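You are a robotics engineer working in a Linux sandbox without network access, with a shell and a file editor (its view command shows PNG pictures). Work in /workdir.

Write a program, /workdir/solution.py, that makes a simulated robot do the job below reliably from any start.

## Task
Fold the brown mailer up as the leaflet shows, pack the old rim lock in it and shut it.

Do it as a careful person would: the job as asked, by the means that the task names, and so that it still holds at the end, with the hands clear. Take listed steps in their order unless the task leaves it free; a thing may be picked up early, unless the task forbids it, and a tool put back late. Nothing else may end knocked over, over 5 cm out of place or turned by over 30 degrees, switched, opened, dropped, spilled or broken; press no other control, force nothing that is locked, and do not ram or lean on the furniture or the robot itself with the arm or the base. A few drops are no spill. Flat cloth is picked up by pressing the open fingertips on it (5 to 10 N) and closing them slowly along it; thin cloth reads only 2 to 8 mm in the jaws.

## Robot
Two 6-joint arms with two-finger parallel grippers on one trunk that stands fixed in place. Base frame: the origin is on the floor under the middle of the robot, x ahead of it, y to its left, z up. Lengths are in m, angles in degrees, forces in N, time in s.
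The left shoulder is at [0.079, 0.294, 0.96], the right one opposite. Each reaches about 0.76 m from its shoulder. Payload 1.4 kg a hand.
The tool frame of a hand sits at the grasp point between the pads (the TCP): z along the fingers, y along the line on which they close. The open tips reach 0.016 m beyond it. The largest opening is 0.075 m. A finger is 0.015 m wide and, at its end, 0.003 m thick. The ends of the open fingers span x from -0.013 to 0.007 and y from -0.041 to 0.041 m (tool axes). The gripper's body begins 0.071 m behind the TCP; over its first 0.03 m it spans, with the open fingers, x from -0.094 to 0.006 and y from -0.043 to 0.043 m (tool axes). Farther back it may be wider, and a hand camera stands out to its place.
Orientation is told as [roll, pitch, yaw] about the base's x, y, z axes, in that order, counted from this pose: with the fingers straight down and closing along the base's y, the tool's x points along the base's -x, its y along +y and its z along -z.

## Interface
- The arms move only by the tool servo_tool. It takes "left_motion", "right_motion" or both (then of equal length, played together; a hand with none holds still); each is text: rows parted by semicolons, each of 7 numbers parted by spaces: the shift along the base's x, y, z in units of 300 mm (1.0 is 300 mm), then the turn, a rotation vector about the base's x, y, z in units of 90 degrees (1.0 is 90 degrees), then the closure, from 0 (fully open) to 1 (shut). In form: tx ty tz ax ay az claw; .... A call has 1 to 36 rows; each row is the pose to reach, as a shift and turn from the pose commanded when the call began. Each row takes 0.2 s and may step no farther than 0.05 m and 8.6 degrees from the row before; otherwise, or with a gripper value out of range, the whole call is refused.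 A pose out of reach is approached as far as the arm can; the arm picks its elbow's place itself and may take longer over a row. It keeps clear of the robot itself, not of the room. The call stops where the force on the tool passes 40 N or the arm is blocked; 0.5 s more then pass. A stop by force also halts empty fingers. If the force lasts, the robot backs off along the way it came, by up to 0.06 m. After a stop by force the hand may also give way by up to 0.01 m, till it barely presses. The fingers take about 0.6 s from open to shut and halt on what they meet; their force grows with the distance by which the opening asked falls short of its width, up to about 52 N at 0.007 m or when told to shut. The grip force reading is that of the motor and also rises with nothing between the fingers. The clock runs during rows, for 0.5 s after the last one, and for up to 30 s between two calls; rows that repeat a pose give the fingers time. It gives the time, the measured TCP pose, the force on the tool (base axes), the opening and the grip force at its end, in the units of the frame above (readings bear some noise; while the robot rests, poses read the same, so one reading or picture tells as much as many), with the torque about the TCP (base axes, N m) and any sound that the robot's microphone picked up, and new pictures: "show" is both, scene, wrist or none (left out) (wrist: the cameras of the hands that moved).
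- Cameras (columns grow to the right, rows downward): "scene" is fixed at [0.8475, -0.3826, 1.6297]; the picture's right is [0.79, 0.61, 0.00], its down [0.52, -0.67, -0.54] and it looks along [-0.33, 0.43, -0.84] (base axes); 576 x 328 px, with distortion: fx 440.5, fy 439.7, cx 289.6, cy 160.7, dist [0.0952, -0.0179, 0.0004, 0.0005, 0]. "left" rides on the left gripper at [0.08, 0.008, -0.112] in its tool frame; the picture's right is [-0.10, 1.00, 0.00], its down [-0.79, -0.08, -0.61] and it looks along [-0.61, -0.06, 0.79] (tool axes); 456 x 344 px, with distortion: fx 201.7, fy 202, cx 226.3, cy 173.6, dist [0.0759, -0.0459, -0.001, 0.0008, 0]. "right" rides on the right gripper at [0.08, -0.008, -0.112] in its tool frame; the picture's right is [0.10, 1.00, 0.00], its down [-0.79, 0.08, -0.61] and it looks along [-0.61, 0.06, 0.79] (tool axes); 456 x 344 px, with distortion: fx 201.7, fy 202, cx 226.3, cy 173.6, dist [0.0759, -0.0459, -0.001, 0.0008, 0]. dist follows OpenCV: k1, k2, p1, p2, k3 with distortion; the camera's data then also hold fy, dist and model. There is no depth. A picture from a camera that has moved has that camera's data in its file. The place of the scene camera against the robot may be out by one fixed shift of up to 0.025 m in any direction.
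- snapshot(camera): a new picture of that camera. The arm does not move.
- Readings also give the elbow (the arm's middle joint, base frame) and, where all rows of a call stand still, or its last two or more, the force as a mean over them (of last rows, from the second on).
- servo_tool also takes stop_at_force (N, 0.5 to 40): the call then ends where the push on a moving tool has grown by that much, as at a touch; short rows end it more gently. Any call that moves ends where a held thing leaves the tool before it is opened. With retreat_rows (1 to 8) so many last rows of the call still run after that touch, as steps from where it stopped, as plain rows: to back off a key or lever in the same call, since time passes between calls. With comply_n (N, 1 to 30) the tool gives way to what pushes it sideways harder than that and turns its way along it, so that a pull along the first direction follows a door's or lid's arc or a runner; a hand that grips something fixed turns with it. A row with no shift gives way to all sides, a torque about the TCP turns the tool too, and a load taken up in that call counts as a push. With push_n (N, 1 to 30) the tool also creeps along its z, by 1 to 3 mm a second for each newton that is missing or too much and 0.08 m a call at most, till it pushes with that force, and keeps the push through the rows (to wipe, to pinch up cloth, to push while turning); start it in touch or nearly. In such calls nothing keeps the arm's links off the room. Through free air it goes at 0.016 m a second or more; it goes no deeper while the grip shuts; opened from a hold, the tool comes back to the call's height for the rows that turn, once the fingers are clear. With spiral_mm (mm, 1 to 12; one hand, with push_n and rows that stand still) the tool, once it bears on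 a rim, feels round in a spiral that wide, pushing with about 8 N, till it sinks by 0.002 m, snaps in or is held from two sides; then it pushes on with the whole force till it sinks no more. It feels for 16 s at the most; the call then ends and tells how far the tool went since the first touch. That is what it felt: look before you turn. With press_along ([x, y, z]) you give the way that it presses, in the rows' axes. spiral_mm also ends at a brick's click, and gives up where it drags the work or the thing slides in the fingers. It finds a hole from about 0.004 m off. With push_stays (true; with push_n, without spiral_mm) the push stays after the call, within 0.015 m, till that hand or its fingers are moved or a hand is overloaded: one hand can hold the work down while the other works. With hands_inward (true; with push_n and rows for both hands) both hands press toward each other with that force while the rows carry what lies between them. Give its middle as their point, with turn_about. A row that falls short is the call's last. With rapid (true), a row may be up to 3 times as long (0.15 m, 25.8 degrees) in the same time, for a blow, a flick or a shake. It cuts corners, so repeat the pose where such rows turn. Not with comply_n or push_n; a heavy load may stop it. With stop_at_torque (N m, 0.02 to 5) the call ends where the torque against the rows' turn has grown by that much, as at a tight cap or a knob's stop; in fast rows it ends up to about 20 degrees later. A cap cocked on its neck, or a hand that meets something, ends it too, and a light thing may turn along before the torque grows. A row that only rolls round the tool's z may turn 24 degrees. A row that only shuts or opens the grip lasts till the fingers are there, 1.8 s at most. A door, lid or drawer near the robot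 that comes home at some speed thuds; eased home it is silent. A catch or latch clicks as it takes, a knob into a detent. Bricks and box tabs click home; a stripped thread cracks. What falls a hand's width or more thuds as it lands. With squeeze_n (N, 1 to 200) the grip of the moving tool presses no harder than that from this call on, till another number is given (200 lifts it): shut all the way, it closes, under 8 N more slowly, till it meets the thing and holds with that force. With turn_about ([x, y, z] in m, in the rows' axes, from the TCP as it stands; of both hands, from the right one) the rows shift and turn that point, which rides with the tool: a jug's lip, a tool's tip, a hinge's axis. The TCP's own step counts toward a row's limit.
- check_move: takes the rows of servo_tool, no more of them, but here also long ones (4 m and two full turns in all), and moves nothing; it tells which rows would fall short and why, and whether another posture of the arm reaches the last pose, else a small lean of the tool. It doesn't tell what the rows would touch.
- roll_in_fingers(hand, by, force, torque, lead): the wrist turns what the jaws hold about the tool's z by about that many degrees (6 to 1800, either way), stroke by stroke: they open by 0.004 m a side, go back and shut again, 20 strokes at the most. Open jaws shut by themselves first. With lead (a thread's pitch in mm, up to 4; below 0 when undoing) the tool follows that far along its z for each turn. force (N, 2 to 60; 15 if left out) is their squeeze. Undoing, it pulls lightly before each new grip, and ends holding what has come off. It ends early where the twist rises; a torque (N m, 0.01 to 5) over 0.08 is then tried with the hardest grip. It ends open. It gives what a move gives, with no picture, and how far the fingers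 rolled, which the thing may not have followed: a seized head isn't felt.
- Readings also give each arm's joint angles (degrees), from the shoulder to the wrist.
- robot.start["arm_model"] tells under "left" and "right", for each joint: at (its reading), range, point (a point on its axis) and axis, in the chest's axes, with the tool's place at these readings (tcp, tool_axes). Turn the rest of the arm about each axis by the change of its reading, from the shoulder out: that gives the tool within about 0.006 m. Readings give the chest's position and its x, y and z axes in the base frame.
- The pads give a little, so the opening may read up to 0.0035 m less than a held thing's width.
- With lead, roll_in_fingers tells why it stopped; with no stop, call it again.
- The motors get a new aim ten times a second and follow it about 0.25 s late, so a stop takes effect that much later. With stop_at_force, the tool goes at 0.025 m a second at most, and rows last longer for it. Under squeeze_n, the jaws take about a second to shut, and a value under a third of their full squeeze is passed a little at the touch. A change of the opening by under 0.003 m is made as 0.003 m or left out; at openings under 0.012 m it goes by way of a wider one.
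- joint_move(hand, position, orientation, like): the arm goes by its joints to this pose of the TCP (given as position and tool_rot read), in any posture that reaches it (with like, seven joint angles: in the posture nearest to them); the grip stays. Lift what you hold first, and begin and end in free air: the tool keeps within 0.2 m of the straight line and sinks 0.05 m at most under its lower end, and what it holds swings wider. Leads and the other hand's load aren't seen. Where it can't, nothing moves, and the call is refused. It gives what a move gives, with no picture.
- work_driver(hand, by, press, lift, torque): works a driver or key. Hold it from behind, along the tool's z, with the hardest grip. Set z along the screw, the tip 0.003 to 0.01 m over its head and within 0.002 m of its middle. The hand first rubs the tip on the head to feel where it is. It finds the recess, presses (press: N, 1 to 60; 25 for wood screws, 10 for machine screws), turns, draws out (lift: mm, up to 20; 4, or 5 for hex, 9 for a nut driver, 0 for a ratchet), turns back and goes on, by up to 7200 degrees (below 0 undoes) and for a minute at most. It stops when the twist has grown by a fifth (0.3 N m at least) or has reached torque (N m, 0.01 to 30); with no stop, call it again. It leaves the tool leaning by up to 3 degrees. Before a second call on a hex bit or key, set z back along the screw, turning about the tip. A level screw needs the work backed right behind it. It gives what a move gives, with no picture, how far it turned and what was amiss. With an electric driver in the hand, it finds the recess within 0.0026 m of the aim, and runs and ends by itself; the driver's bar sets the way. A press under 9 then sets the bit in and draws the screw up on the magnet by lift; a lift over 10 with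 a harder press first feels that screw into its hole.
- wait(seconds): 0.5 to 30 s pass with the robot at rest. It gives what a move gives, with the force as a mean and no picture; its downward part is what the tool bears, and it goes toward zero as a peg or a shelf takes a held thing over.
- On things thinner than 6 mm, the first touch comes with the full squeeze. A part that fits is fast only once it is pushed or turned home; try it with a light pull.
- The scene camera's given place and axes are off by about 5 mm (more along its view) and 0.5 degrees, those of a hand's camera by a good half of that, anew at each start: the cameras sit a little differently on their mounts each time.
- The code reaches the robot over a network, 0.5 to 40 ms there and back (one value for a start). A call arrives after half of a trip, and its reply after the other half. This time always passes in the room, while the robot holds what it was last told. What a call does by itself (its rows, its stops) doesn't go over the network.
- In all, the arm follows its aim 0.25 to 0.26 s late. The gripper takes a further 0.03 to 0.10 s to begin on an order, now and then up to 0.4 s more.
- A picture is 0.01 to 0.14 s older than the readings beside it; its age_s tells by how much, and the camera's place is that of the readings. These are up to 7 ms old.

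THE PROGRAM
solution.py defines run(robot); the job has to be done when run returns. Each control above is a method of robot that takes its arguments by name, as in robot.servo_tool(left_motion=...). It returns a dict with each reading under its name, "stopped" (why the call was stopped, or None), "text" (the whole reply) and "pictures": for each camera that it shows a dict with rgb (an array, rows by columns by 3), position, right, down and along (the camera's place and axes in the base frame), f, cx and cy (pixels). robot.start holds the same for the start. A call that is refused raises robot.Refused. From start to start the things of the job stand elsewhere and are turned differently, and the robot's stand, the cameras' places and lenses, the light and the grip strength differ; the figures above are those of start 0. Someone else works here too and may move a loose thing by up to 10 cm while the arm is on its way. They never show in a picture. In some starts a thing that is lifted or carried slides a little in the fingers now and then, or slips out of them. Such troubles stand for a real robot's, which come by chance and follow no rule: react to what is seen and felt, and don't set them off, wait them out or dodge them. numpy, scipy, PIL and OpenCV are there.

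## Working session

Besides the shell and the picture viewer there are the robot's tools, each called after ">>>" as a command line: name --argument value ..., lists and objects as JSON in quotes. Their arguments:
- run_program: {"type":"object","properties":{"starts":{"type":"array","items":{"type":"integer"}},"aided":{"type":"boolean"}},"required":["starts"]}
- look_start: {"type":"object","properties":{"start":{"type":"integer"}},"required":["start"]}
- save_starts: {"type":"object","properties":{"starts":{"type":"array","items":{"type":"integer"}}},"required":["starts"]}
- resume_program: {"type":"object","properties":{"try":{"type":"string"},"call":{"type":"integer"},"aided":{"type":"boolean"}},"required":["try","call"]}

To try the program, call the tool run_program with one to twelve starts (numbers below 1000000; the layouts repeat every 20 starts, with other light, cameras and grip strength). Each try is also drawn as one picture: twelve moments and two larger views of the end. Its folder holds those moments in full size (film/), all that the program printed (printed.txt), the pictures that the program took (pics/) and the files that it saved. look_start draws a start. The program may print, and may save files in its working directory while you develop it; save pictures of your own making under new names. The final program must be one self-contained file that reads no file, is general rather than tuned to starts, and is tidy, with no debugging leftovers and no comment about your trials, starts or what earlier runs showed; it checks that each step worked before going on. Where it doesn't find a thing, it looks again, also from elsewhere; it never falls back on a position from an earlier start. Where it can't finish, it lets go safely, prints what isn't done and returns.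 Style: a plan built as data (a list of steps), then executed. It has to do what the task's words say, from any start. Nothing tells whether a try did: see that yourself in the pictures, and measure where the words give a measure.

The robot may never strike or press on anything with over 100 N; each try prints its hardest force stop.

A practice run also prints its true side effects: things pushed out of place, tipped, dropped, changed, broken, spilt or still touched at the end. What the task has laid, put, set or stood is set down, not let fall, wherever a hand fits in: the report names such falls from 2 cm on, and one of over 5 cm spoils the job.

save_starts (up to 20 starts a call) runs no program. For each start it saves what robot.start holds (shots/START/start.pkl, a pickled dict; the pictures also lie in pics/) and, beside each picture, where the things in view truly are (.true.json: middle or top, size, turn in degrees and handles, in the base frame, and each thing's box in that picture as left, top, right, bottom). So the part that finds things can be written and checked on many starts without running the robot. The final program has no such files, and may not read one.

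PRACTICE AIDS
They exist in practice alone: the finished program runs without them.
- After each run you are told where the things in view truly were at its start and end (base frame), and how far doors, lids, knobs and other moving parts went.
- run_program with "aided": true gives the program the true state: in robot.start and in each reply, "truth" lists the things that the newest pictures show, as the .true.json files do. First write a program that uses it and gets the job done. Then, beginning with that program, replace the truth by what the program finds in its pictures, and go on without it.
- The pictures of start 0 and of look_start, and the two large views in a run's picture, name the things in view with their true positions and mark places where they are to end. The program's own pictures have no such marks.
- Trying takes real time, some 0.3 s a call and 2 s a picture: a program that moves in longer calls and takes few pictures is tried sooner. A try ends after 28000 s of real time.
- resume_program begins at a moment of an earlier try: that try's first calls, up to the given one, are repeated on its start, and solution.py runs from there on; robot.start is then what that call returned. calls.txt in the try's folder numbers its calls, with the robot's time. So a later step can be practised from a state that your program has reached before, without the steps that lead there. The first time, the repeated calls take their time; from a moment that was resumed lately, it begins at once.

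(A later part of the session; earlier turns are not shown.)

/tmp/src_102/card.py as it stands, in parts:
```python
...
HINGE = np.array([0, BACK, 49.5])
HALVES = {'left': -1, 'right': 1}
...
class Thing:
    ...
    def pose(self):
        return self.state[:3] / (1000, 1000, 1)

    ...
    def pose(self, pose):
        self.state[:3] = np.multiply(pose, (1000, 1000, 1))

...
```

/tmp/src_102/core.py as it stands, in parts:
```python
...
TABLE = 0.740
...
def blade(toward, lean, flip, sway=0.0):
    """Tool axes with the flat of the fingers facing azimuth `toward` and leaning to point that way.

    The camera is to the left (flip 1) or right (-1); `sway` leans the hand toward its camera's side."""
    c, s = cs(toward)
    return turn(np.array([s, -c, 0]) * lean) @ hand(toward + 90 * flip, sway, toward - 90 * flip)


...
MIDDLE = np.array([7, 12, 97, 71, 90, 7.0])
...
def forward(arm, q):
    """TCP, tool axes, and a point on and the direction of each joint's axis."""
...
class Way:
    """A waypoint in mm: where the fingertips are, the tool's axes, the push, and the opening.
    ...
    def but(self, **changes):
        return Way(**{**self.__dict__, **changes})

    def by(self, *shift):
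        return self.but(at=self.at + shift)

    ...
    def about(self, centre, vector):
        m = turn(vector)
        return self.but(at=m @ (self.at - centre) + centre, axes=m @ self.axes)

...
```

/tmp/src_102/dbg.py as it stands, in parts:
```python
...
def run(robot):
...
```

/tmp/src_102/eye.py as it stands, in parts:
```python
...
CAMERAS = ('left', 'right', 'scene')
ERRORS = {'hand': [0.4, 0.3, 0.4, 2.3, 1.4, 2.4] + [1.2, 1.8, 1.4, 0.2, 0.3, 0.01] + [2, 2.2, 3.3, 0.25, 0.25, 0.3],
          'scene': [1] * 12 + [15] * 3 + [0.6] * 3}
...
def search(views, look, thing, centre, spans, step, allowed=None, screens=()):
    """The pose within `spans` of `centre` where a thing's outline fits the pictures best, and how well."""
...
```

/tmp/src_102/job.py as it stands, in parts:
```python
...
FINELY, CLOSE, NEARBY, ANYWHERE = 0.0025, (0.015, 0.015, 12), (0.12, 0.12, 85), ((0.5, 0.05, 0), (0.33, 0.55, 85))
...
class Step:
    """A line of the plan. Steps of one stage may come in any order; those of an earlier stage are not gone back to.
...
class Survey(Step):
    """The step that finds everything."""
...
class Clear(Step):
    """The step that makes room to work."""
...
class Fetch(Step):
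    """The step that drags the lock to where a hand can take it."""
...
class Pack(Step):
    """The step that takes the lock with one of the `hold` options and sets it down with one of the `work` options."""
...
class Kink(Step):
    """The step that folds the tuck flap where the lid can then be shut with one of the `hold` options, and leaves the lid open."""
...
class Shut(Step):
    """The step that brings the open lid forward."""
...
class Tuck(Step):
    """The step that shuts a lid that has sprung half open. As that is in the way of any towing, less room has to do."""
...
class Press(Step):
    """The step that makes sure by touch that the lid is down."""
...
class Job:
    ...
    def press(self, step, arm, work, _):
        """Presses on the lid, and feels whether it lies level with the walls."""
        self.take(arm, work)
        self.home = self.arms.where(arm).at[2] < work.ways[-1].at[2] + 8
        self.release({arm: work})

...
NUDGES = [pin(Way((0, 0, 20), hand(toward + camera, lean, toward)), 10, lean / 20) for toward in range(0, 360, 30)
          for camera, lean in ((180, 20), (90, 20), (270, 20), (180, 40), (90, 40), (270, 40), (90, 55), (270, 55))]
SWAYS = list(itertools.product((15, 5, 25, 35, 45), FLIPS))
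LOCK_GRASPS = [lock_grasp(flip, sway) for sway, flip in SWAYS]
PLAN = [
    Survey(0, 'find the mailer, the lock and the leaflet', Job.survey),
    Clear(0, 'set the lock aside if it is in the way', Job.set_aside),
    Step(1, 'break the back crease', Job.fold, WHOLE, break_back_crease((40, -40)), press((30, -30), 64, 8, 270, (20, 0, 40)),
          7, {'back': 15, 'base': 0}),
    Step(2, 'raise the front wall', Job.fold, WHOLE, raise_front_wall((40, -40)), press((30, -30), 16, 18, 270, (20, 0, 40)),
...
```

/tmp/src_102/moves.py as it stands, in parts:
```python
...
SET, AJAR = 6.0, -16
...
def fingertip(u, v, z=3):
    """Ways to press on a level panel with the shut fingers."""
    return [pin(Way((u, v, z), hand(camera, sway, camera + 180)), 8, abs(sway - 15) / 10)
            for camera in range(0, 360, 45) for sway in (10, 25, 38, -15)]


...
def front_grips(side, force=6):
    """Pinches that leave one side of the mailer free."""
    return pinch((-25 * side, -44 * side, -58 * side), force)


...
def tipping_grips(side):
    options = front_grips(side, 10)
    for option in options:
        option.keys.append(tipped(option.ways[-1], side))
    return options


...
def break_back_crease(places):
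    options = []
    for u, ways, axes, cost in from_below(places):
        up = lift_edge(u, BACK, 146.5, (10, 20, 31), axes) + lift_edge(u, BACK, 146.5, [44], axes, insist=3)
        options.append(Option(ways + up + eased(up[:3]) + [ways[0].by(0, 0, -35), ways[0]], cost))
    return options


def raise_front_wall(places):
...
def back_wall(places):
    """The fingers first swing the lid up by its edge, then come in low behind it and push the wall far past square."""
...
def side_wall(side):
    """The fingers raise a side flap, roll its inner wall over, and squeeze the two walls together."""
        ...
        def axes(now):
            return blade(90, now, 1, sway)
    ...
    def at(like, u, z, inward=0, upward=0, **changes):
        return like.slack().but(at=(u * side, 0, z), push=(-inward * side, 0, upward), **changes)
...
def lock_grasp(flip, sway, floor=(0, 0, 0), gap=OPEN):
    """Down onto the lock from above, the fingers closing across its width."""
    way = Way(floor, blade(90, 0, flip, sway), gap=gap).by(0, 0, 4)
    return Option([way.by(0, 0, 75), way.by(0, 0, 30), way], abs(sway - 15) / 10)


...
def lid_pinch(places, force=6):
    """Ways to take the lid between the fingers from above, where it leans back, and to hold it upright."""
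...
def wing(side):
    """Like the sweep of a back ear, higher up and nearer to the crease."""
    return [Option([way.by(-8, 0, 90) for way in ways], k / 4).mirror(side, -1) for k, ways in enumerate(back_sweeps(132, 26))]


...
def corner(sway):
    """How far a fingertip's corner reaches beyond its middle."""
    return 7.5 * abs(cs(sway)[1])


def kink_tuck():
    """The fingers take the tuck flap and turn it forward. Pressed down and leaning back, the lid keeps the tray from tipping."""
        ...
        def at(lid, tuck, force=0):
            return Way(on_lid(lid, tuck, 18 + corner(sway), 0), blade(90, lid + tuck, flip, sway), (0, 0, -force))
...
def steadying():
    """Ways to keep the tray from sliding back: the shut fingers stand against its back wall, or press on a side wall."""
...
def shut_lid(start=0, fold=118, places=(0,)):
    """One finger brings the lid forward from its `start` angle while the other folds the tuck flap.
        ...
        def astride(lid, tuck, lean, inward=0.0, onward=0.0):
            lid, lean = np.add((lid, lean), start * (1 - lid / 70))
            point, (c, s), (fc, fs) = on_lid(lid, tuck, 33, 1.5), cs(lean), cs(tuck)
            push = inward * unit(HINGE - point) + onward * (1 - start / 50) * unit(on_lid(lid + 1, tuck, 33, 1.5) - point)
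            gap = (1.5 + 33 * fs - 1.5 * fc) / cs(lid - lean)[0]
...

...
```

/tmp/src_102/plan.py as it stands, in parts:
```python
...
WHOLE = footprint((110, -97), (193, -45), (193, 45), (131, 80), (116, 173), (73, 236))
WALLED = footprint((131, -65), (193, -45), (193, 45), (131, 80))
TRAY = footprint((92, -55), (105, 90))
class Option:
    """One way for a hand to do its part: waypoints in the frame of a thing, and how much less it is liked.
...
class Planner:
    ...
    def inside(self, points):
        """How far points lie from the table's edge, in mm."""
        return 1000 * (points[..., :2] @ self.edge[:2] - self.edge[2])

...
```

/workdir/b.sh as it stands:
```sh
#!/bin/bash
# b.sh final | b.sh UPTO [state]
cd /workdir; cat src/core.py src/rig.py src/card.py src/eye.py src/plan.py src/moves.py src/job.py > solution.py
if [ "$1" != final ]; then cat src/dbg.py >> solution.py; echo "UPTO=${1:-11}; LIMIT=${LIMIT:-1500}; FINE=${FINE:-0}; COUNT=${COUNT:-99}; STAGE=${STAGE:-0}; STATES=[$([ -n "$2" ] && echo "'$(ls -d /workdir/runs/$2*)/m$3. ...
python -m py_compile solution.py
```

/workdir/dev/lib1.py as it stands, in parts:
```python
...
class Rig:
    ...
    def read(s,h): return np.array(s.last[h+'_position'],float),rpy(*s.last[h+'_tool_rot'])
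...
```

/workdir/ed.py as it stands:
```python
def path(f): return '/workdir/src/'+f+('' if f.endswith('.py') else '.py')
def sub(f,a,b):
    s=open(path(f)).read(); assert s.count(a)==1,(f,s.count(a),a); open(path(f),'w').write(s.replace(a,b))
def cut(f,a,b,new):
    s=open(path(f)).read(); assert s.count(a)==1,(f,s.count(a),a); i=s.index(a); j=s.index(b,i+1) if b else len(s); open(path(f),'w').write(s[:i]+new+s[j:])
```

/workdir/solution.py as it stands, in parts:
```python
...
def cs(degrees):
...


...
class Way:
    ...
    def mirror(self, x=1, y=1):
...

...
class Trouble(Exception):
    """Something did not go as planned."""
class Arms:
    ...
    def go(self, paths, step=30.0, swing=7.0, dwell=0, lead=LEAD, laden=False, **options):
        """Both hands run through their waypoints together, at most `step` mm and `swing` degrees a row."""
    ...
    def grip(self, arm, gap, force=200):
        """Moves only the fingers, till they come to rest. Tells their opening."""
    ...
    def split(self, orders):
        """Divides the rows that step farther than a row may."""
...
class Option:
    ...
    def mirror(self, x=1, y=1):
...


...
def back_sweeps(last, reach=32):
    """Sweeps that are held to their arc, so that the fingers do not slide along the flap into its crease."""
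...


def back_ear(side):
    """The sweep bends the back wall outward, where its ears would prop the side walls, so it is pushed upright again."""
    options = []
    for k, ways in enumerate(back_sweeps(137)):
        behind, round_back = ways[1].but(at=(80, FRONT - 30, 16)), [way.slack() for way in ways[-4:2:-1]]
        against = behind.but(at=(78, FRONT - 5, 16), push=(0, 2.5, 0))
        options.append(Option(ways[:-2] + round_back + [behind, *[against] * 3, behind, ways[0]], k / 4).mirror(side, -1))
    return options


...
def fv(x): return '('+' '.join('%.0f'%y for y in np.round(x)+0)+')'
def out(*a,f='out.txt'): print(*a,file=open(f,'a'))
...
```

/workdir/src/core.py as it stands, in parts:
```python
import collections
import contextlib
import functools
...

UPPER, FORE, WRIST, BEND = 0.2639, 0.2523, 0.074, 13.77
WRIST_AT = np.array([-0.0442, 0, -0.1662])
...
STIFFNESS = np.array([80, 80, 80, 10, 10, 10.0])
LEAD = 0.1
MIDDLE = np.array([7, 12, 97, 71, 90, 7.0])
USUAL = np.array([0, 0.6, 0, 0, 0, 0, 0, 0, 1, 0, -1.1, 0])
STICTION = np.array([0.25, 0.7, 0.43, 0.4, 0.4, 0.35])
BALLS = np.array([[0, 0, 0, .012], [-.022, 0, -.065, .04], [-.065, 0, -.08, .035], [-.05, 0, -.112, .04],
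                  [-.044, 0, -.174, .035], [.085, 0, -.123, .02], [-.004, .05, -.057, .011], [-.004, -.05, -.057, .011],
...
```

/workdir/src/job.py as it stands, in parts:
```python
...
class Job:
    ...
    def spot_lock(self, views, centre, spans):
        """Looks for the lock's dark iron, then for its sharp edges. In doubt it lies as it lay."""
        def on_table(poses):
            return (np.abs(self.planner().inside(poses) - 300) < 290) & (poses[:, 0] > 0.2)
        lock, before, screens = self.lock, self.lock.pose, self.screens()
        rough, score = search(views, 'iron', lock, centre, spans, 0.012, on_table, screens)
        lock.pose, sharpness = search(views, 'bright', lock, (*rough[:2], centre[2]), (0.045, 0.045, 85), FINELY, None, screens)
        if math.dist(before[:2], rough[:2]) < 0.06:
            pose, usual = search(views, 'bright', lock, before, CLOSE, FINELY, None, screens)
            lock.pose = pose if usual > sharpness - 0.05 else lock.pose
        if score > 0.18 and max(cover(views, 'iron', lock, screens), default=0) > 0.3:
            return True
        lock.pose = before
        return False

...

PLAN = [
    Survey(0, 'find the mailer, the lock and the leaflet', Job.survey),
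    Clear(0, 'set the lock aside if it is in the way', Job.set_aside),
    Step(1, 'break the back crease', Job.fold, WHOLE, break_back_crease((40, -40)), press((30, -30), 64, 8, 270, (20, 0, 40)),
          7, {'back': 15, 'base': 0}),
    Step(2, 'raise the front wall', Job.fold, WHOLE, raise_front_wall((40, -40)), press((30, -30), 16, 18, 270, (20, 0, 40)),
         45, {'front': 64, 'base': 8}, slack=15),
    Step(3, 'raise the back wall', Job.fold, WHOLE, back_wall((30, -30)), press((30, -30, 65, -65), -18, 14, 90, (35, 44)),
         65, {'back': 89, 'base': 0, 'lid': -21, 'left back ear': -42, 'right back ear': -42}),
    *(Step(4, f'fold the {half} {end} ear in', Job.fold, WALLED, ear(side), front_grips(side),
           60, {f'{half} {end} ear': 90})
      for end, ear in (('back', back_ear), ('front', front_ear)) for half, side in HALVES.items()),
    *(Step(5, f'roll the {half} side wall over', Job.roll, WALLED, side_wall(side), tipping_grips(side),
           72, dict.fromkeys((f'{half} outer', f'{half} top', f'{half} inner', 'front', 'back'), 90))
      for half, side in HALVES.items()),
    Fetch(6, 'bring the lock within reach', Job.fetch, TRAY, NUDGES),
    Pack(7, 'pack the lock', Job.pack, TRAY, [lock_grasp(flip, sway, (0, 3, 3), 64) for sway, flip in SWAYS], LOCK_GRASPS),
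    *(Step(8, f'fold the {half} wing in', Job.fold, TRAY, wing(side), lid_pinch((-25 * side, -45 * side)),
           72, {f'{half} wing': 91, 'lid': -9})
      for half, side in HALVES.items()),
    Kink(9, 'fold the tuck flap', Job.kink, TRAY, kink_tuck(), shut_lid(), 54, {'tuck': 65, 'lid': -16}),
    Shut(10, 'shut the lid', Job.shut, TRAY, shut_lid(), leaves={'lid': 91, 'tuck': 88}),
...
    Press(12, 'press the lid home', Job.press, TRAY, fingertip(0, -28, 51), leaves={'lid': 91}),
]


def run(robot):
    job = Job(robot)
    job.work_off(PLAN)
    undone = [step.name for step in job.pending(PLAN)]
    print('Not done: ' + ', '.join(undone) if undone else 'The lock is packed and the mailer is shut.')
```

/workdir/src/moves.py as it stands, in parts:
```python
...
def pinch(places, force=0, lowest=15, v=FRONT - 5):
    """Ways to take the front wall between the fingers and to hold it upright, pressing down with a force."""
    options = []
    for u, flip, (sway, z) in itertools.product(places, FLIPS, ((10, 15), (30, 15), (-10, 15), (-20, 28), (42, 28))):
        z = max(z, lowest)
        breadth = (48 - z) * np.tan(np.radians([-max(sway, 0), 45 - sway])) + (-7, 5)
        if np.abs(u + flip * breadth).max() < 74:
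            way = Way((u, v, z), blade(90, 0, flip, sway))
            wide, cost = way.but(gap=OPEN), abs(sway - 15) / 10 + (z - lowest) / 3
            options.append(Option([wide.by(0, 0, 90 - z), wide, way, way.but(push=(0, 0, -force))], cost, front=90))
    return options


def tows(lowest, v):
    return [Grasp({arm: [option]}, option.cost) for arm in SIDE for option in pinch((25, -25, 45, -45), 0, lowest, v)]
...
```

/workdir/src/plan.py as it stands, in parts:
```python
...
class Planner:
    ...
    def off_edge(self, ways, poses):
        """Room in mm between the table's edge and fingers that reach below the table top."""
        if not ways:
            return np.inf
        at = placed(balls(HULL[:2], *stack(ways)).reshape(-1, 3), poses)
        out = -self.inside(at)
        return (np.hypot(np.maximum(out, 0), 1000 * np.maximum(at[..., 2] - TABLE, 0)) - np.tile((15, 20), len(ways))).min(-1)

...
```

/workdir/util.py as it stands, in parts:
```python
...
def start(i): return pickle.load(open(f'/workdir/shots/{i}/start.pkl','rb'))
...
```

```bash
cd /workdir && for d in runs/09[678]_* runs/102_*; do echo -n "$(basename $d): "; grep "lock at" $d/out.txt | head -6 | sed 's/ lock at//; s/^ *//' | tr '\n' ';' | cut -c1-170; echo; done; grep -n "has moved" -B4 runs/080_start21/out.txt runs/080_start32/out.txt runs/085_start24/out.txt | cut -c1-150
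```

```text
096_start28: 4 (545 376 750) -109.0;161 (547 376 825) -109.0;162 (705 419 825) -169.0;166 (704 419 820) -169.0;167 (707 420 750) -169.0;

096_start69: 4 (599 306 750) 164.0;551 (602 308 826) 164.0;552 (364 222 831) -97.0;558 (367 221 753) -97.0;641 (366 254 753) 174.0;703 (370 256 753) 179.0;

096_start71: 4 (640 -132 750) 96.0;491 (593 -132 750) 75.0;516 (592 -131 825) 74.0;517 (469 44 831) 94.0;523 (470 45 758) 95.0;524 (470 45 753) 94.0;

096_start73: 4 (537 -188 750) -57.0;906 (535 -190 824) -57.0;907 (473 116 829) 92.0;912 (474 118 825) 91.0;913 (473 116 753) 91.0;932 (468 142 753) -105.0;

096_start81: 4 (599 351 750) -3.0;199 (603 349 823) -5.0;200 (397 346 823) -61.0;202 (400 347 750) -61.0;

096_start83: 4 (588 -172 750) 35.0;571 (590 -175 823) 36.0;572 (453 84 827) 101.0;576 (451 82 822) 101.0;577 (451 84 754) 101.0;631 (361 62 753) 54.0;

096_start84: 4 (548 -125 750) 168.0;592 (548 -131 750) 170.0;594 (552 -130 823) 170.0;595 (431 121 827) -79.0;601 (432 122 823) -78.0;602 (433 122 753) -78.0;

096_start85: 4 (527 -156 750) -155.0;490 (529 -160 824) -154.0;491 (318 161 826) -109.0;497 (316 158 822) -108.0;498 (317 160 753) -108.0;499 (320 157 753) -106.0;

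097_start110: 4 (535 -128 750) 63.0;573 (536 -127 821) 64.0;574 (369 56 824) 93.0;579 (372 55 753) 93.0;631 (346 34 753) 64.0;688 (340 32 753) 68.0;

097_start114: 4 (609 -3 750) -24.0;644 (610 -6 825) -25.0;645 (387 241 827) -81.0;650 (386 237 756) -80.0;710 (385 217 753) 68.0;773 (389 216 753) 70.0;

097_start115: 4 (590 274 750) -154.0;417 (593 274 826) -154.0;418 (342 233 829) -94.0;424 (344 232 753) -94.0;489 (348 231 753) -95.0;516 (320 234 753) -19.0;

097_start117: 4 (524 13 750) -128.0;441 (527 11 828) -129.0;442 (391 237 831) -84.0;447 (390 235 824) -84.0;450 (392 239 759) -84.0;451 (395 239 753) -82.0;

097_start28: 4 (545 376 750) -109.0;562 (546 376 826) -109.0;563 (341 264 830) -89.0;569 (342 264 753) -89.0;624 (342 294 753) 45.0;655 (341 299 753) 43.0;

097_start60: 4 (684 -74 750) -79.0;501 (639 -46 750) -86.0;544 (591 -17 750) -86.0;568 (545 15 750) -86.0;603 (541 15 750) -86.0;605 (543 13 825) -86.0;

097_start72: 4 (513 -32 750) -102.0;583 (514 -31 817) -102.0;584 (303 19 823) -117.0;589 (308 18 755) -117.0;649 (382 12 753) -57.0;707 (461 54 753) -42.0;

097_start81: 4 (599 351 750) -3.0;514 (598 350 824) -2.0;515 (339 271 828) 88.0;520 (341 270 754) 88.0;580 (346 270 753) 88.0;605 (347 287 754) -1.0;

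098_start114: 4 (609 -3 750) -24.0;653 (612 -6 827) -24.0;654 (311 163 827) -105.0;659 (308 163 756) -105.0;684 (300 164 753) -102.0;760 (371 162 753) -14.0;

098_start202: 4 (532 282 750) 160.0;512 (532 279 824) 161.0;513 (347 228 833) -100.0;519 (344 232 753) -99.0;605 (337 238 756) 171.0;608 (344 233 754) 170.0;

098_start206: 4 (625 -109 750) -138.0;461 (628 -113 750) -138.0;463 (630 -114 824) -138.0;464 (417 27 827) -92.0;469 (413 26 753) -91.0;488 (450 87 754) 84.0;

098_start72: 4 (513 -32 750) -102.0;105 (516 -32 824) -102.0;106 (633 -188 829) -163.0;108 (633 -188 825) -163.0;110 (631 -189 750) -163.0;665 (633 -190 824) -163.0;

102_start220: 4 (684 -74 750) -79.0;526 (634 -43 750) -79.0;549 (586 -9 750) -79.0;572 (588 -10 828) -78.0;573 (329 176 827) 62.0;580 (325 176 757) 62.0;

102_start221: 4 (599 351 750) -3.0;497 (599 350 823) -2.0;498 (327 259 828) 84.0;503 (327 258 754) 83.0;572 (331 256 753) 81.0;599 (319 308 754) 171.0;

102_start227: 4 (539 -122 750) -48.0;531 (539 -122 822) -48.0;532 (302 107 830) 64.0;538 (300 106 753) 63.0;600 (311 71 754) -109.0;601 (323 69 754) -116.0;

102_start228: 4 (545 376 750) -109.0;502 (545 376 824) -109.0;503 (376 272 830) -126.0;508 (376 271 754) -125.0;567 (380 299 753) 39.0;596 (380 303 753) 37.0;

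102_start230: 4 (535 -128 750) 63.0;505 (539 -129 825) 65.0;506 (332 -10 832) 64.0;512 (332 -11 753) 64.0;536 (328 -11 753) 66.0;570 (353 -37 753) 109.0;

102_start231: 4 (640 -132 750) 96.0;481 (603 -133 750) 80.0;504 (570 -74 750) 80.0;546 (576 -74 824) 81.0;547 (347 171 826) 63.0;554 (346 175 827) 64.0;

102_start233: 4 (537 -188 750) -57.0;499 (536 -188 825) -56.0;500 (412 203 834) 100.0;506 (411 201 827) 99.0;507 (412 202 758) 99.0;508 (412 202 753) 99.0;

102_start237: 4 (524 13 750) -128.0;615 (527 14 827) -127.0;616 (386 232 824) -82.0;620 (389 236 830) -82.0;622 (389 233 824) -83.0;623 (389 235 755) -82.0;

runs/080_start21/out.txt-20-   look 142 err(-2 1 0) cov1.00 fr 60/42
runs/080_start21/out.txt-21-MARK 181 t271 stage 4
runs/080_start21/out.txt-22-   lock 184 True cov0.63 (-2 1 2)
runs/080_start21/out.txt-23-   look 189 err(-109 -10 3) cov0.97 fr 60/50 ba 100/86 li -18/-38 tilt 0/44
runs/080_start21/out.txt:24:TROUBLE 189 the mailer has moved
--
runs/080_start32/out.txt-69-MARK 352 t542 stage 4
runs/080_start32/out.txt-70-   look 355 err(2 -71 45) cov0.91 ba 78/19 li -23/-2 lbe -66/-1 tilt 0/175
runs/080_start32/out.txt-71-   lock 358 True cov0.54 (-1 10 5)
runs/080_start32/out.txt-72-   look 362 err(14 -67 57) cov0.88 fr 51/40 ba 78/19 li -24/-2 lbe -67/-1 rfe 18/-1 tilt 0/175
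runs/080_start32/out.txt:73:TROUBLE 362 the mailer has moved
--
runs/085_start24/out.txt-53-   look 477 err(0 5 0) cov1.00 
runs/085_start24/out.txt-54- carried left(-25 -54 15) 10 to(387 90 -103) miss(-12 3 0)
runs/085_start24/out.txt-55- > pack the lock: right m25 opt 1/0
runs/085_start24/out.txt-56-   lock 482 True cov0.86 (7 -3 0)
runs/085_start24/out.txt:57:TROUBLE 482 the lock has moved
runs/085_start24/out.txt-58-MARK 487 t772 stage 7
runs/085_start24/out.txt-59-   lock 496 True cov0.62 (9 1 0)
runs/085_start24/out.txt-60- > pack the lock: right m9 opt 1/0
runs/085_start24/out.txt-61-   lock 500 True cov0.79 (-30 14 40)
runs/085_start24/out.txt:62:TROUBLE 500 the lock has moved
```

```bash
cd /workdir && cat > a_.py <<'EOF'
from ed import *
sub('moves',"""    for k, ways in enumerate(back_sweeps(137)):
""","""    for cost, ways in zip((0, 0.25, 0.5, 6, 1, 0.75), back_sweeps(137)):
""")
sub('moves',"behind, ways[0]], k / 4).mirror(side, -1))","behind, ways[0]], cost).mirror(side, -1))")
EOF
python a_.py; ./b.sh final; cat > b_.py <<'EOF'
import ast,re,collections
s=open('solution.py').read(); t=ast.parse(s)
words=collections.Counter(re.findall(r'[A-Za-z_]\w*',s))
for n in ast.walk(t):
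    if isinstance(n,(ast.FunctionDef,ast.ClassDef)) and words[n.name]<2: print('unused def',n.name)
    if isinstance(n,ast.Name) and isinstance(n.ctx,ast.Store) and words[n.id]<2: print('unused',n.id,n.lineno)
    if isinstance(n,ast.Attribute) and isinstance(n.ctx,ast.Store) and words[n.attr]<2: print('unused attr',n.attr)
    if isinstance(n,ast.FunctionDef):
        loads={x.id for x in ast.walk(n) if isinstance(x,ast.Name) and isinstance(x.ctx,ast.Load)}
        for x in ast.walk(n):
            if isinstance(x,ast.Name) and isinstance(x.ctx,ast.Store) and x.id not in loads and x.id!='_': print('local',n.name,x.id)
        for a in n.args.args:
            if a.arg not in loads and a.arg not in('self','_'): print('arg',n.name,a.arg)
for m in ('collections','contextlib','functools','itertools','math','re'): print(m,len(re.findall(m+r'\.',s)),end=' ')
print()
for i,l in enumerate(s.split('\n')):
    if len(l)>125: print(i+1,len(l),l)
EOF
python b_.py
```

```text
unused def __getitem__
unused def __setitem__
arg pack step
arg fetch step
arg press step
collections 3 contextlib 6 functools 1 itertools 15 math 11 re 15 
88 140                  for x, y, z, r in ((0, .04, .008, .01), (-.012, .046, -.028, .016), (-.025, .05, -.062, .018), (-.068, .05, -.065, .018))])
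296 126     centres += [knuckle + along * fore + up * ridge for along, up in ((.051, .013), (.109, .028), (.165, .036), (.222, .038))]
780 132         angles, gaps = np.reshape(np.meshgrid(angle + turns * np.linspace(-1, 1, 41), gap + gaps * np.linspace(-1, 1, 29)), (2, -1))
1048 126         return (np.hypot(np.maximum(out, 0), 1000 * np.maximum(at[..., 2] - TABLE, 0)) - np.tile((15, 20), len(ways))).min(-1)
1290 131     return [Option(sweep(blade(*shape), (112, -90, 16), (-45, *SWEPT, 138)), k / 4).mirror(side) for k, shape in enumerate(shapes)]
1336 127     around = [ways[8].slack(), at(ways[6], 150, 85), at(wide, 145, 20), at(wide, 115, 28, 2, 1), at(wide, 94, 33, 3, insist=3)]
1368 127     return [Option([way.by(-8, 0, 90) for way in ways], k / 4).mirror(side, -1) for k, ways in enumerate(back_sweeps(132, 26))]
1383 129     """The fingers take the tuck flap and turn it forward. Pressed down and leaning back, the lid keeps the tray from tipping."""
1389 128         options.append(Option([wide.by(0, 0, 50), wide, at(0, 0), at(-14, 5, 3), at(-28, 22, 6), at(-37, 52, 7), at(-35, 86, 8),
1416 140             return Way(point - corner(sway) * np.array([0, s, -c]), blade(90, lean, flip, sway), push, gap, -flip, 4 * (tuck > 110 - start))
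1424 127         ways += [astride(*line).but(gap=39) for line in ((7, 78, -27, 2, 1.5), (8, 92, -24, 3, 1.6), (10, 106, -20, 3.6, 1.7))]
1499 131     """The step that folds the tuck flap where the lid can then be shut with one of the `hold` options, and leaves the lid open."""
1593 128         lock.pose, sharpness = search(views, 'bright', lock, (*rough[:2], centre[2]), (0.045, 0.045, 85), FINELY, None, screens)
1793 129             rank, step = max(((step.rank(self, self.mailer.pose[None])[0], step) for step in first), key=lambda pair: pair[0][0])
1831 128         """Runs through the waypoints while the holding hand leans against their push, unless that would bend the front wall."""
1987 127         start = [way.about(on_lid(0, 0, 0, 0), (min(tuck, 70 - lid), 0, 0)).about(HINGE, (lid, 0, 0)) for way in work.ways[:2]]
2059 126     Step(1, 'break the back crease', Job.fold, WHOLE, break_back_crease((40, -40)), press((30, -30), 64, 8, 270, (20, 0, 40)),
2078 127     Tuck(11, 'tuck the flap in', Job.shut, TRAY, shut_lid(44, 124, (0, 42, -42)), steadying(), leaves={'lid': 91, 'tuck': 88}),
```

```bash
cd /workdir && cat > a_.py <<'EOF'
from ed import *
sub('core','import collections\n','''"""Folds the brown mailer as its leaflet shows, packs the rim lock in it and shuts it.

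PLAN, at the end, lists the steps. For each one the mailer is slid to where the arms can do it, the hands run
through waypoints given in the mailer's own frame, and the cameras then check how its creases have come to rest.
"""
import collections
''')
sub('core','''UPPER, FORE, WRIST, BEND =''','''# Links in m, joint ranges in degrees, joint stiffness in N m a radian.
UPPER, FORE, WRIST, BEND =''')
sub('core','''LEAD = 0.1
MIDDLE''','''LEAD = 0.1

# A posture in the middle of the reach, an arm's errors before any are measured, and each joint's lag from friction.
MIDDLE''')
sub('core','''BALLS = np.array(''','''
# Balls (x, y, z, radius) in the tool's frame: those that keep off the robot's body, the hand's, and the open jaws'.
BALLS = np.array(''')
sub('core',"""                 for x, y, z, r in ((0, .04, .008, .01), (-.012, .046, -.028, .016), (-.025, .05, -.062, .018), (-.068, .05, -.065, .018))])""",
"""                 for x, y, z, r in ((0, .04, .008, .01), (-.012, .046, -.028, .016), (-.025, .05, -.062, .018),
                                    (-.068, .05, -.065, .018))])""")
sub('core',"""    centres += [knuckle + along * fore + up * ridge for along, up in""","""    centres += [knuckle + along * fore + up * ridge
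                for along, up in""")
sub('card',"""ERRORS = {'hand'""","""
# How far a camera may be out (six joints, the arm's shift and tilt, the mount's), for a whole start and for one picture.
ERRORS = {'hand'""")
sub('eye',"""        angles, gaps = np.reshape(np.meshgrid(angle + turns * np.linspace(-1, 1, 41), gap + gaps * np.linspace(-1, 1, 29)), (2, -1))
""","""        grid = np.meshgrid(angle + turns * np.linspace(-1, 1, 41), gap + gaps * np.linspace(-1, 1, 29))
        angles, gaps = np.reshape(grid, (2, -1))
""") if 'np.meshgrid(angle + turns' in open('src/eye.py').read() else None
sub('plan',"""        out = -self.inside(at)
        return (np.hypot(np.maximum(out, 0), 1000 * np.maximum(at[..., 2] - TABLE, 0)) - np.tile((15, 20), len(ways))).min(-1)""",
"""        out, up = np.maximum(-self.inside(at), 0), 1000 * np.maximum(at[..., 2] - TABLE, 0)
        return (np.hypot(out, up) - np.tile((15, 20), len(ways))).min(-1)""")
sub('moves',"k / 4).mirror(side) for k, shape in enumerate(shapes)]","k / 4).mirror(side)\n            for k, shape in enumerate(shapes)]")
sub('moves',"at(wide, 115, 28, 2, 1), at(wide, 94","at(wide, 115, 28, 2, 1),\n              at(wide, 94")
sub('moves',"k / 4).mirror(side, -1) for k, ways in enumerate(back_sweeps(132, 26))]","k / 4).mirror(side, -1)\n            for k, ways in enumerate(back_sweeps(132, 26))]")
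sub('moves','''turn it forward. Pressed down and leaning back, the lid keeps the tray from tipping."""''','''turn it forward.

    Pressed down and leaning back, the lid keeps the tray from tipping."""''')
cut('moves',"        options.append(Option([wide.by(0, 0, 50), wide, at(0, 0)","    return options\n\n\ndef steadying","""        ways = [wide.by(0, 0, 50), wide, at(0, 0), at(-14, 5, 3), at(-28, 22, 6), at(-37, 52, 7), at(-35, 86, 8),
                at(-33, 114, 8).but(insist=1, stay=3), at(-27, 92, 5), at(-16, 66), last, last.by(*last.axes[:, 2] * -50)]
        options.append(Option(ways, abs(sway - 15) / 10))
""")
sub('moves',"""            return Way(point - corner(sway) * np.array([0, s, -c]), blade(90, lean, flip, sway), push, gap, -flip, 4 * (tuck > 110 - start))""",
"""            return Way(point - corner(sway) * np.array([0, s, -c]), blade(90, lean, flip, sway), push, gap, -flip,
                       insist=4 * (tuck > 110 - start))""")
sub('moves',"ways += [astride(*line).but(gap=39) for line in","ways += [astride(*line).but(gap=39)\n                 for line in")
sub('job','''"""The step that folds the tuck flap where the lid can then be shut with one of the `hold` options, and leaves the lid open."""''','''"""The step that folds the tuck flap, at a place where the lid can then be shut with one of the `hold` options."""''')
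sub('job',"""        lock.pose, sharpness = search(views, 'bright', lock, (*rough[:2], centre[2]), (0.045, 0.045, 85), FINELY, None, screens)""",
"""        lock.pose, sharpness = search(views, 'bright', lock, (*rough[:2], centre[2]), (0.045, 0.045, 85), FINELY,
                                      screens=screens)""")
sub('job',"CLOSE, FINELY, None, screens)","CLOSE, FINELY, screens=screens)")
sub('job',"""FINELY, None,
                                    self.screens())[0]""","""FINELY,
                                    screens=self.screens())[0]""")
sub('job',"""            rank, step = max(((step.rank(self, self.mailer.pose[None])[0], step) for step in first), key=lambda pair: pair[0][0])
""","""            ranks = [(step.rank(self, self.mailer.pose[None])[0], step) for step in first]
            rank, step = max(ranks, key=lambda pair: pair[0][0])
""")
sub('job','''"""Runs through the waypoints while the holding hand leans against their push, unless that would bend the front wall."""''','''"""Runs through the waypoints. A hand that pins the mailer leans against their push."""''')
sub('job',".about(HINGE, (lid, 0, 0)) for way in work.ways[:2]]",".about(HINGE, (lid, 0, 0))\n                 for way in work.ways[:2]]")
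cut('job',"PLAN = [","def run(robot)","""PLAN = [
    Survey(0, 'find the mailer, the lock and the leaflet', Job.survey),
    Clear(0, 'set the lock aside if it is in the way', Job.set_aside),
    Step(1, 'break the back crease', Job.fold, WHOLE,
         work=break_back_crease((40, -40)), hold=press((30, -30), 64, 8, 270, (20, 0, 40)),
         least=7, leaves={'back': 15, 'base': 0}),
    Step(2, 'raise the front wall', Job.fold, WHOLE,
         work=raise_front_wall((40, -40)), hold=press((30, -30), 16, 18, 270, (20, 0, 40)),
         least=45, slack=15, leaves={'front': 64, 'base': 8}),
    Step(3, 'raise the back wall', Job.fold, WHOLE,
         work=back_wall((30, -30)), hold=press((30, -30, 65, -65), -18, 14, 90, (35, 44)),
         least=65, leaves={'back': 89, 'base': 0, 'lid': -21, 'left back ear': -42, 'right back ear': -42}),
    *(Step(4, f'fold the {half} {end} ear in', Job.fold, WALLED,
           work=ear(side), hold=front_grips(side),
           least=60, leaves={f'{half} {end} ear': 90})
      for end, ear in (('back', back_ear), ('front', front_ear)) for half, side in HALVES.items()),
    *(Step(5, f'roll the {half} side wall over', Job.roll, WALLED,
           work=side_wall(side), hold=tipping_grips(side),
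           least=72, leaves=dict.fromkeys((f'{half} outer', f'{half} top', f'{half} inner', 'front', 'back'), 90))
      for half, side in HALVES.items()),
    Fetch(6, 'bring the lock within reach', Job.fetch, TRAY, work=NUDGES),
    Pack(7, 'pack the lock', Job.pack, TRAY,
         work=[lock_grasp(flip, sway, (0, 3, 3), 64) for sway, flip in SWAYS], hold=LOCK_GRASPS),
    *(Step(8, f'fold the {half} wing in', Job.fold, TRAY,
           work=wing(side), hold=lid_pinch((-25 * side, -45 * side)),
           least=72, leaves={f'{half} wing': 91, 'lid': -9})
      for half, side in HALVES.items()),
    Kink(9, 'fold the tuck flap', Job.kink, TRAY,
         work=kink_tuck(), hold=shut_lid(),
         least=54, leaves={'tuck': 65, 'lid': AJAR}),
    Shut(10, 'shut the lid', Job.shut, TRAY,
         work=shut_lid(), leaves={'lid': 91, 'tuck': 88}),
    Tuck(11, 'tuck the flap in if it has stayed out', Job.shut, TRAY,
         work=shut_lid(44, 124, (0, 42, -42)), hold=steadying(), leaves={'lid': 91, 'tuck': 88}),
    Press(12, 'press the lid home', Job.press, TRAY,
          work=fingertip(0, -28, 51), leaves={'lid': 91}),
]


""")
EOF
python a_.py; grep -n "np.meshgrid(angle" src/*.py; grep -n "^ERRORS" -B3 src/*.py; ./b.sh final; python b_.py
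```

```text
src/eye.py:211:        angles, gaps = np.reshape(np.meshgrid(angle + turns * np.linspace(-1, 1, 41), gap + gaps * np.linspace(-1, 1, 29)), (2, -1))
src/eye.py-3-# ---------------------------------------------------------------- seeing
src/eye.py-4-
src/eye.py-5-CAMERAS = ('left', 'right', 'scene')
src/eye.py:6:ERRORS = {'hand': [0.4, 0.3, 0.4, 2.3, 1.4, 2.4] + [1.2, 1.8, 1.4, 0.2, 0.3, 0.01] + [2, 2.2, 3.3, 0.25, 0.25, 0.3],
unused def __getitem__
unused def __setitem__
arg pack step
arg fetch step
arg press step
collections 3 contextlib 6 functools 1 itertools 15 math 11 re 15 
792 132         angles, gaps = np.reshape(np.meshgrid(angle + turns * np.linspace(-1, 1, 41), gap + gaps * np.linspace(-1, 1, 29)), (2, -1))
1060 126         return (np.hypot(np.maximum(out, 0), 1000 * np.maximum(at[..., 2] - TABLE, 0)) - np.tile((15, 20), len(ways))).min(-1)
1302 131     return [Option(sweep(blade(*shape), (112, -90, 16), (-45, *SWEPT, 138)), k / 4).mirror(side) for k, shape in enumerate(shapes)]
1348 127     around = [ways[8].slack(), at(ways[6], 150, 85), at(wide, 145, 20), at(wide, 115, 28, 2, 1), at(wide, 94, 33, 3, insist=3)]
1380 127     return [Option([way.by(-8, 0, 90) for way in ways], k / 4).mirror(side, -1) for k, ways in enumerate(back_sweeps(132, 26))]
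1395 129     """The fingers take the tuck flap and turn it forward. Pressed down and leaning back, the lid keeps the tray from tipping."""
1401 128         options.append(Option([wide.by(0, 0, 50), wide, at(0, 0), at(-14, 5, 3), at(-28, 22, 6), at(-37, 52, 7), at(-35, 86, 8),
1428 140             return Way(point - corner(sway) * np.array([0, s, -c]), blade(90, lean, flip, sway), push, gap, -flip, 4 * (tuck > 110 - start))
1436 127         ways += [astride(*line).but(gap=39) for line in ((7, 78, -27, 2, 1.5), (8, 92, -24, 3, 1.6), (10, 106, -20, 3.6, 1.7))]
1511 131     """The step that folds the tuck flap where the lid can then be shut with one of the `hold` options, and leaves the lid open."""
1605 128         lock.pose, sharpness = search(views, 'bright', lock, (*rough[:2], centre[2]), (0.045, 0.045, 85), FINELY, None, screens)
1805 129             rank, step = max(((step.rank(self, self.mailer.pose[None])[0], step) for step in first), key=lambda pair: pair[0][0])
1843 128         """Runs through the waypoints while the holding hand leans against their push, unless that would bend the front wall."""
1999 127         start = [way.about(on_lid(0, 0, 0, 0), (min(tuck, 70 - lid), 0, 0)).about(HINGE, (lid, 0, 0)) for way in work.ways[:2]]
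2071 126     Step(1, 'break the back crease', Job.fold, WHOLE, break_back_crease((40, -40)), press((30, -30), 64, 8, 270, (20, 0, 40)),
2090 127     Tuck(11, 'tuck the flap in', Job.shut, TRAY, shut_lid(44, 124, (0, 42, -42)), steadying(), leaves={'lid': 91, 'tuck': 88}),Traceback (most recent call last):
  File "/workdir/a_.py", line 24, in <module>
    sub('card',"""ERRORS = {'hand'""","""
    ~~~^^^^^^^^^^^^^^^^^^^^^^^^^^^^^^^^^^
    # How far a camera may be out (six joints, the arm's shift and tilt, the mount's), for a whole start and for one picture.
    ^^^^^^^^^^^^^^^^^^^^^^^^^^^^^^^^^^^^^^^^^^^^^^^^^^^^^^^^^^^^^^^^^^^^^^^^^^^^^^^^^^^^^^^^^^^^^^^^^^^^^^^^^^^^^^^^^^^^^^^^^
    ERRORS = {'hand'""")
    ^^^^^^^^^^^^^^^^^^^^
  File "/workdir/ed.py", line 3, in sub
    s=open(path(f)).read(); assert s.count(a)==1,(f,s.count(a),a); open(path(f),'w').write(s.replace(a,b))
                                   ^^^^^^^^^^^^^
AssertionError: ('card', 0, "ERRORS = {'hand'")
```

```bash
cd /workdir && (echo "from ed import *"; sed -n '24,$p' a_.py | sed "1s/sub('card'/sub('eye'/") > c_.py && python c_.py; ./b.sh final; python b_.py | tail -5; sed -n 1,12p src/eye.py
```

```text
unused def __setitem__
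arg pack step
arg fetch step
arg press step
collections 3 contextlib 6 functools 1 itertools 15 math 11 re 16 


# ---------------------------------------------------------------- seeing

CAMERAS = ('left', 'right', 'scene')

# How far a camera may be out (six joints, the arm's shift and tilt, the mount's), for a whole start and for one picture.
ERRORS = {'hand': [0.4, 0.3, 0.4, 2.3, 1.4, 2.4] + [1.2, 1.8, 1.4, 0.2, 0.3, 0.01] + [2, 2.2, 3.3, 0.25, 0.25, 0.3],
          'scene': [1] * 12 + [15] * 3 + [0.6] * 3}
PLAY = {'hand': [0.08, 0.12, 0.12, 0.4, 0.35, 0.35] + [0.01] * 6 + [0.4] * 3 + [0.05] * 3,
        'scene': [1] * 12 + [0.3] * 3 + [0.02] * 3}
EACH, SHARED = 18, 54
```

```bash
cd /workdir && cat > sab.txt <<'EOF'
_patch=patch
def patch(J):
    _patch(J); done=set(); rng=np.random.default_rng(int(abs(J.robot.start['right_position'][0])*1e4))
    look=J.look; app=J.approach; flag=[0]
    def app2(arm,way):
        flag[0]=1
        try: return app(arm,way)
        finally: flag[0]=0
    def look2(*a,**k):
        if flag[0] and not J.busy and J.stage in(1,3,4,5,8,9,10) and J.stage not in done:
            done.add(J.stage); c,s=cs(rng.uniform(0,360)); d=np.array([.1*c,.1*s,rng.uniform(-25,25)])
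            J.mailer.pose=J.mailer.pose+d; J.out('SAB mailer',fv(d*[1000,1000,1]))
            r=look(*a,**k); raise Trouble('the mailer has moved')
        return look(*a,**k)
    J.approach=app2; J.look=look2
    reach=J.reach_lock
    def reach2(arm,ways,then=()):
        if 'lock' not in done:
            done.add('lock'); J.lock.pose=J.lock.pose+(-.04,-.09*np.sign(J.mailer.pose[1]-J.lock.pose[1]),25); J.out('SAB lock')
        return reach(arm,ways,then)
    J.reach_lock=reach2
    lift=J.lift_lock
    def lift2(arm,grasp,then):
        lift(arm,grasp,then)
        if 'drop' not in done:
            done.add('drop'); J.out('SAB drop'); J.arms.go({arm:J.arms.aim[arm].about(J.arms.aim[arm].at,(0,0,15)).by(-15,0,0)}); J.arms.grip(arm,75); J.arms.grip(arm,0); raise Trouble('the held thing left the tool')
    J.lift_lock=lift2
EOF
FINE=0 LIMIT=2600 ./b.sh 12 && cat sab.txt >> solution.py && python -m py_compile solution.py
```

```text
(no output)
```

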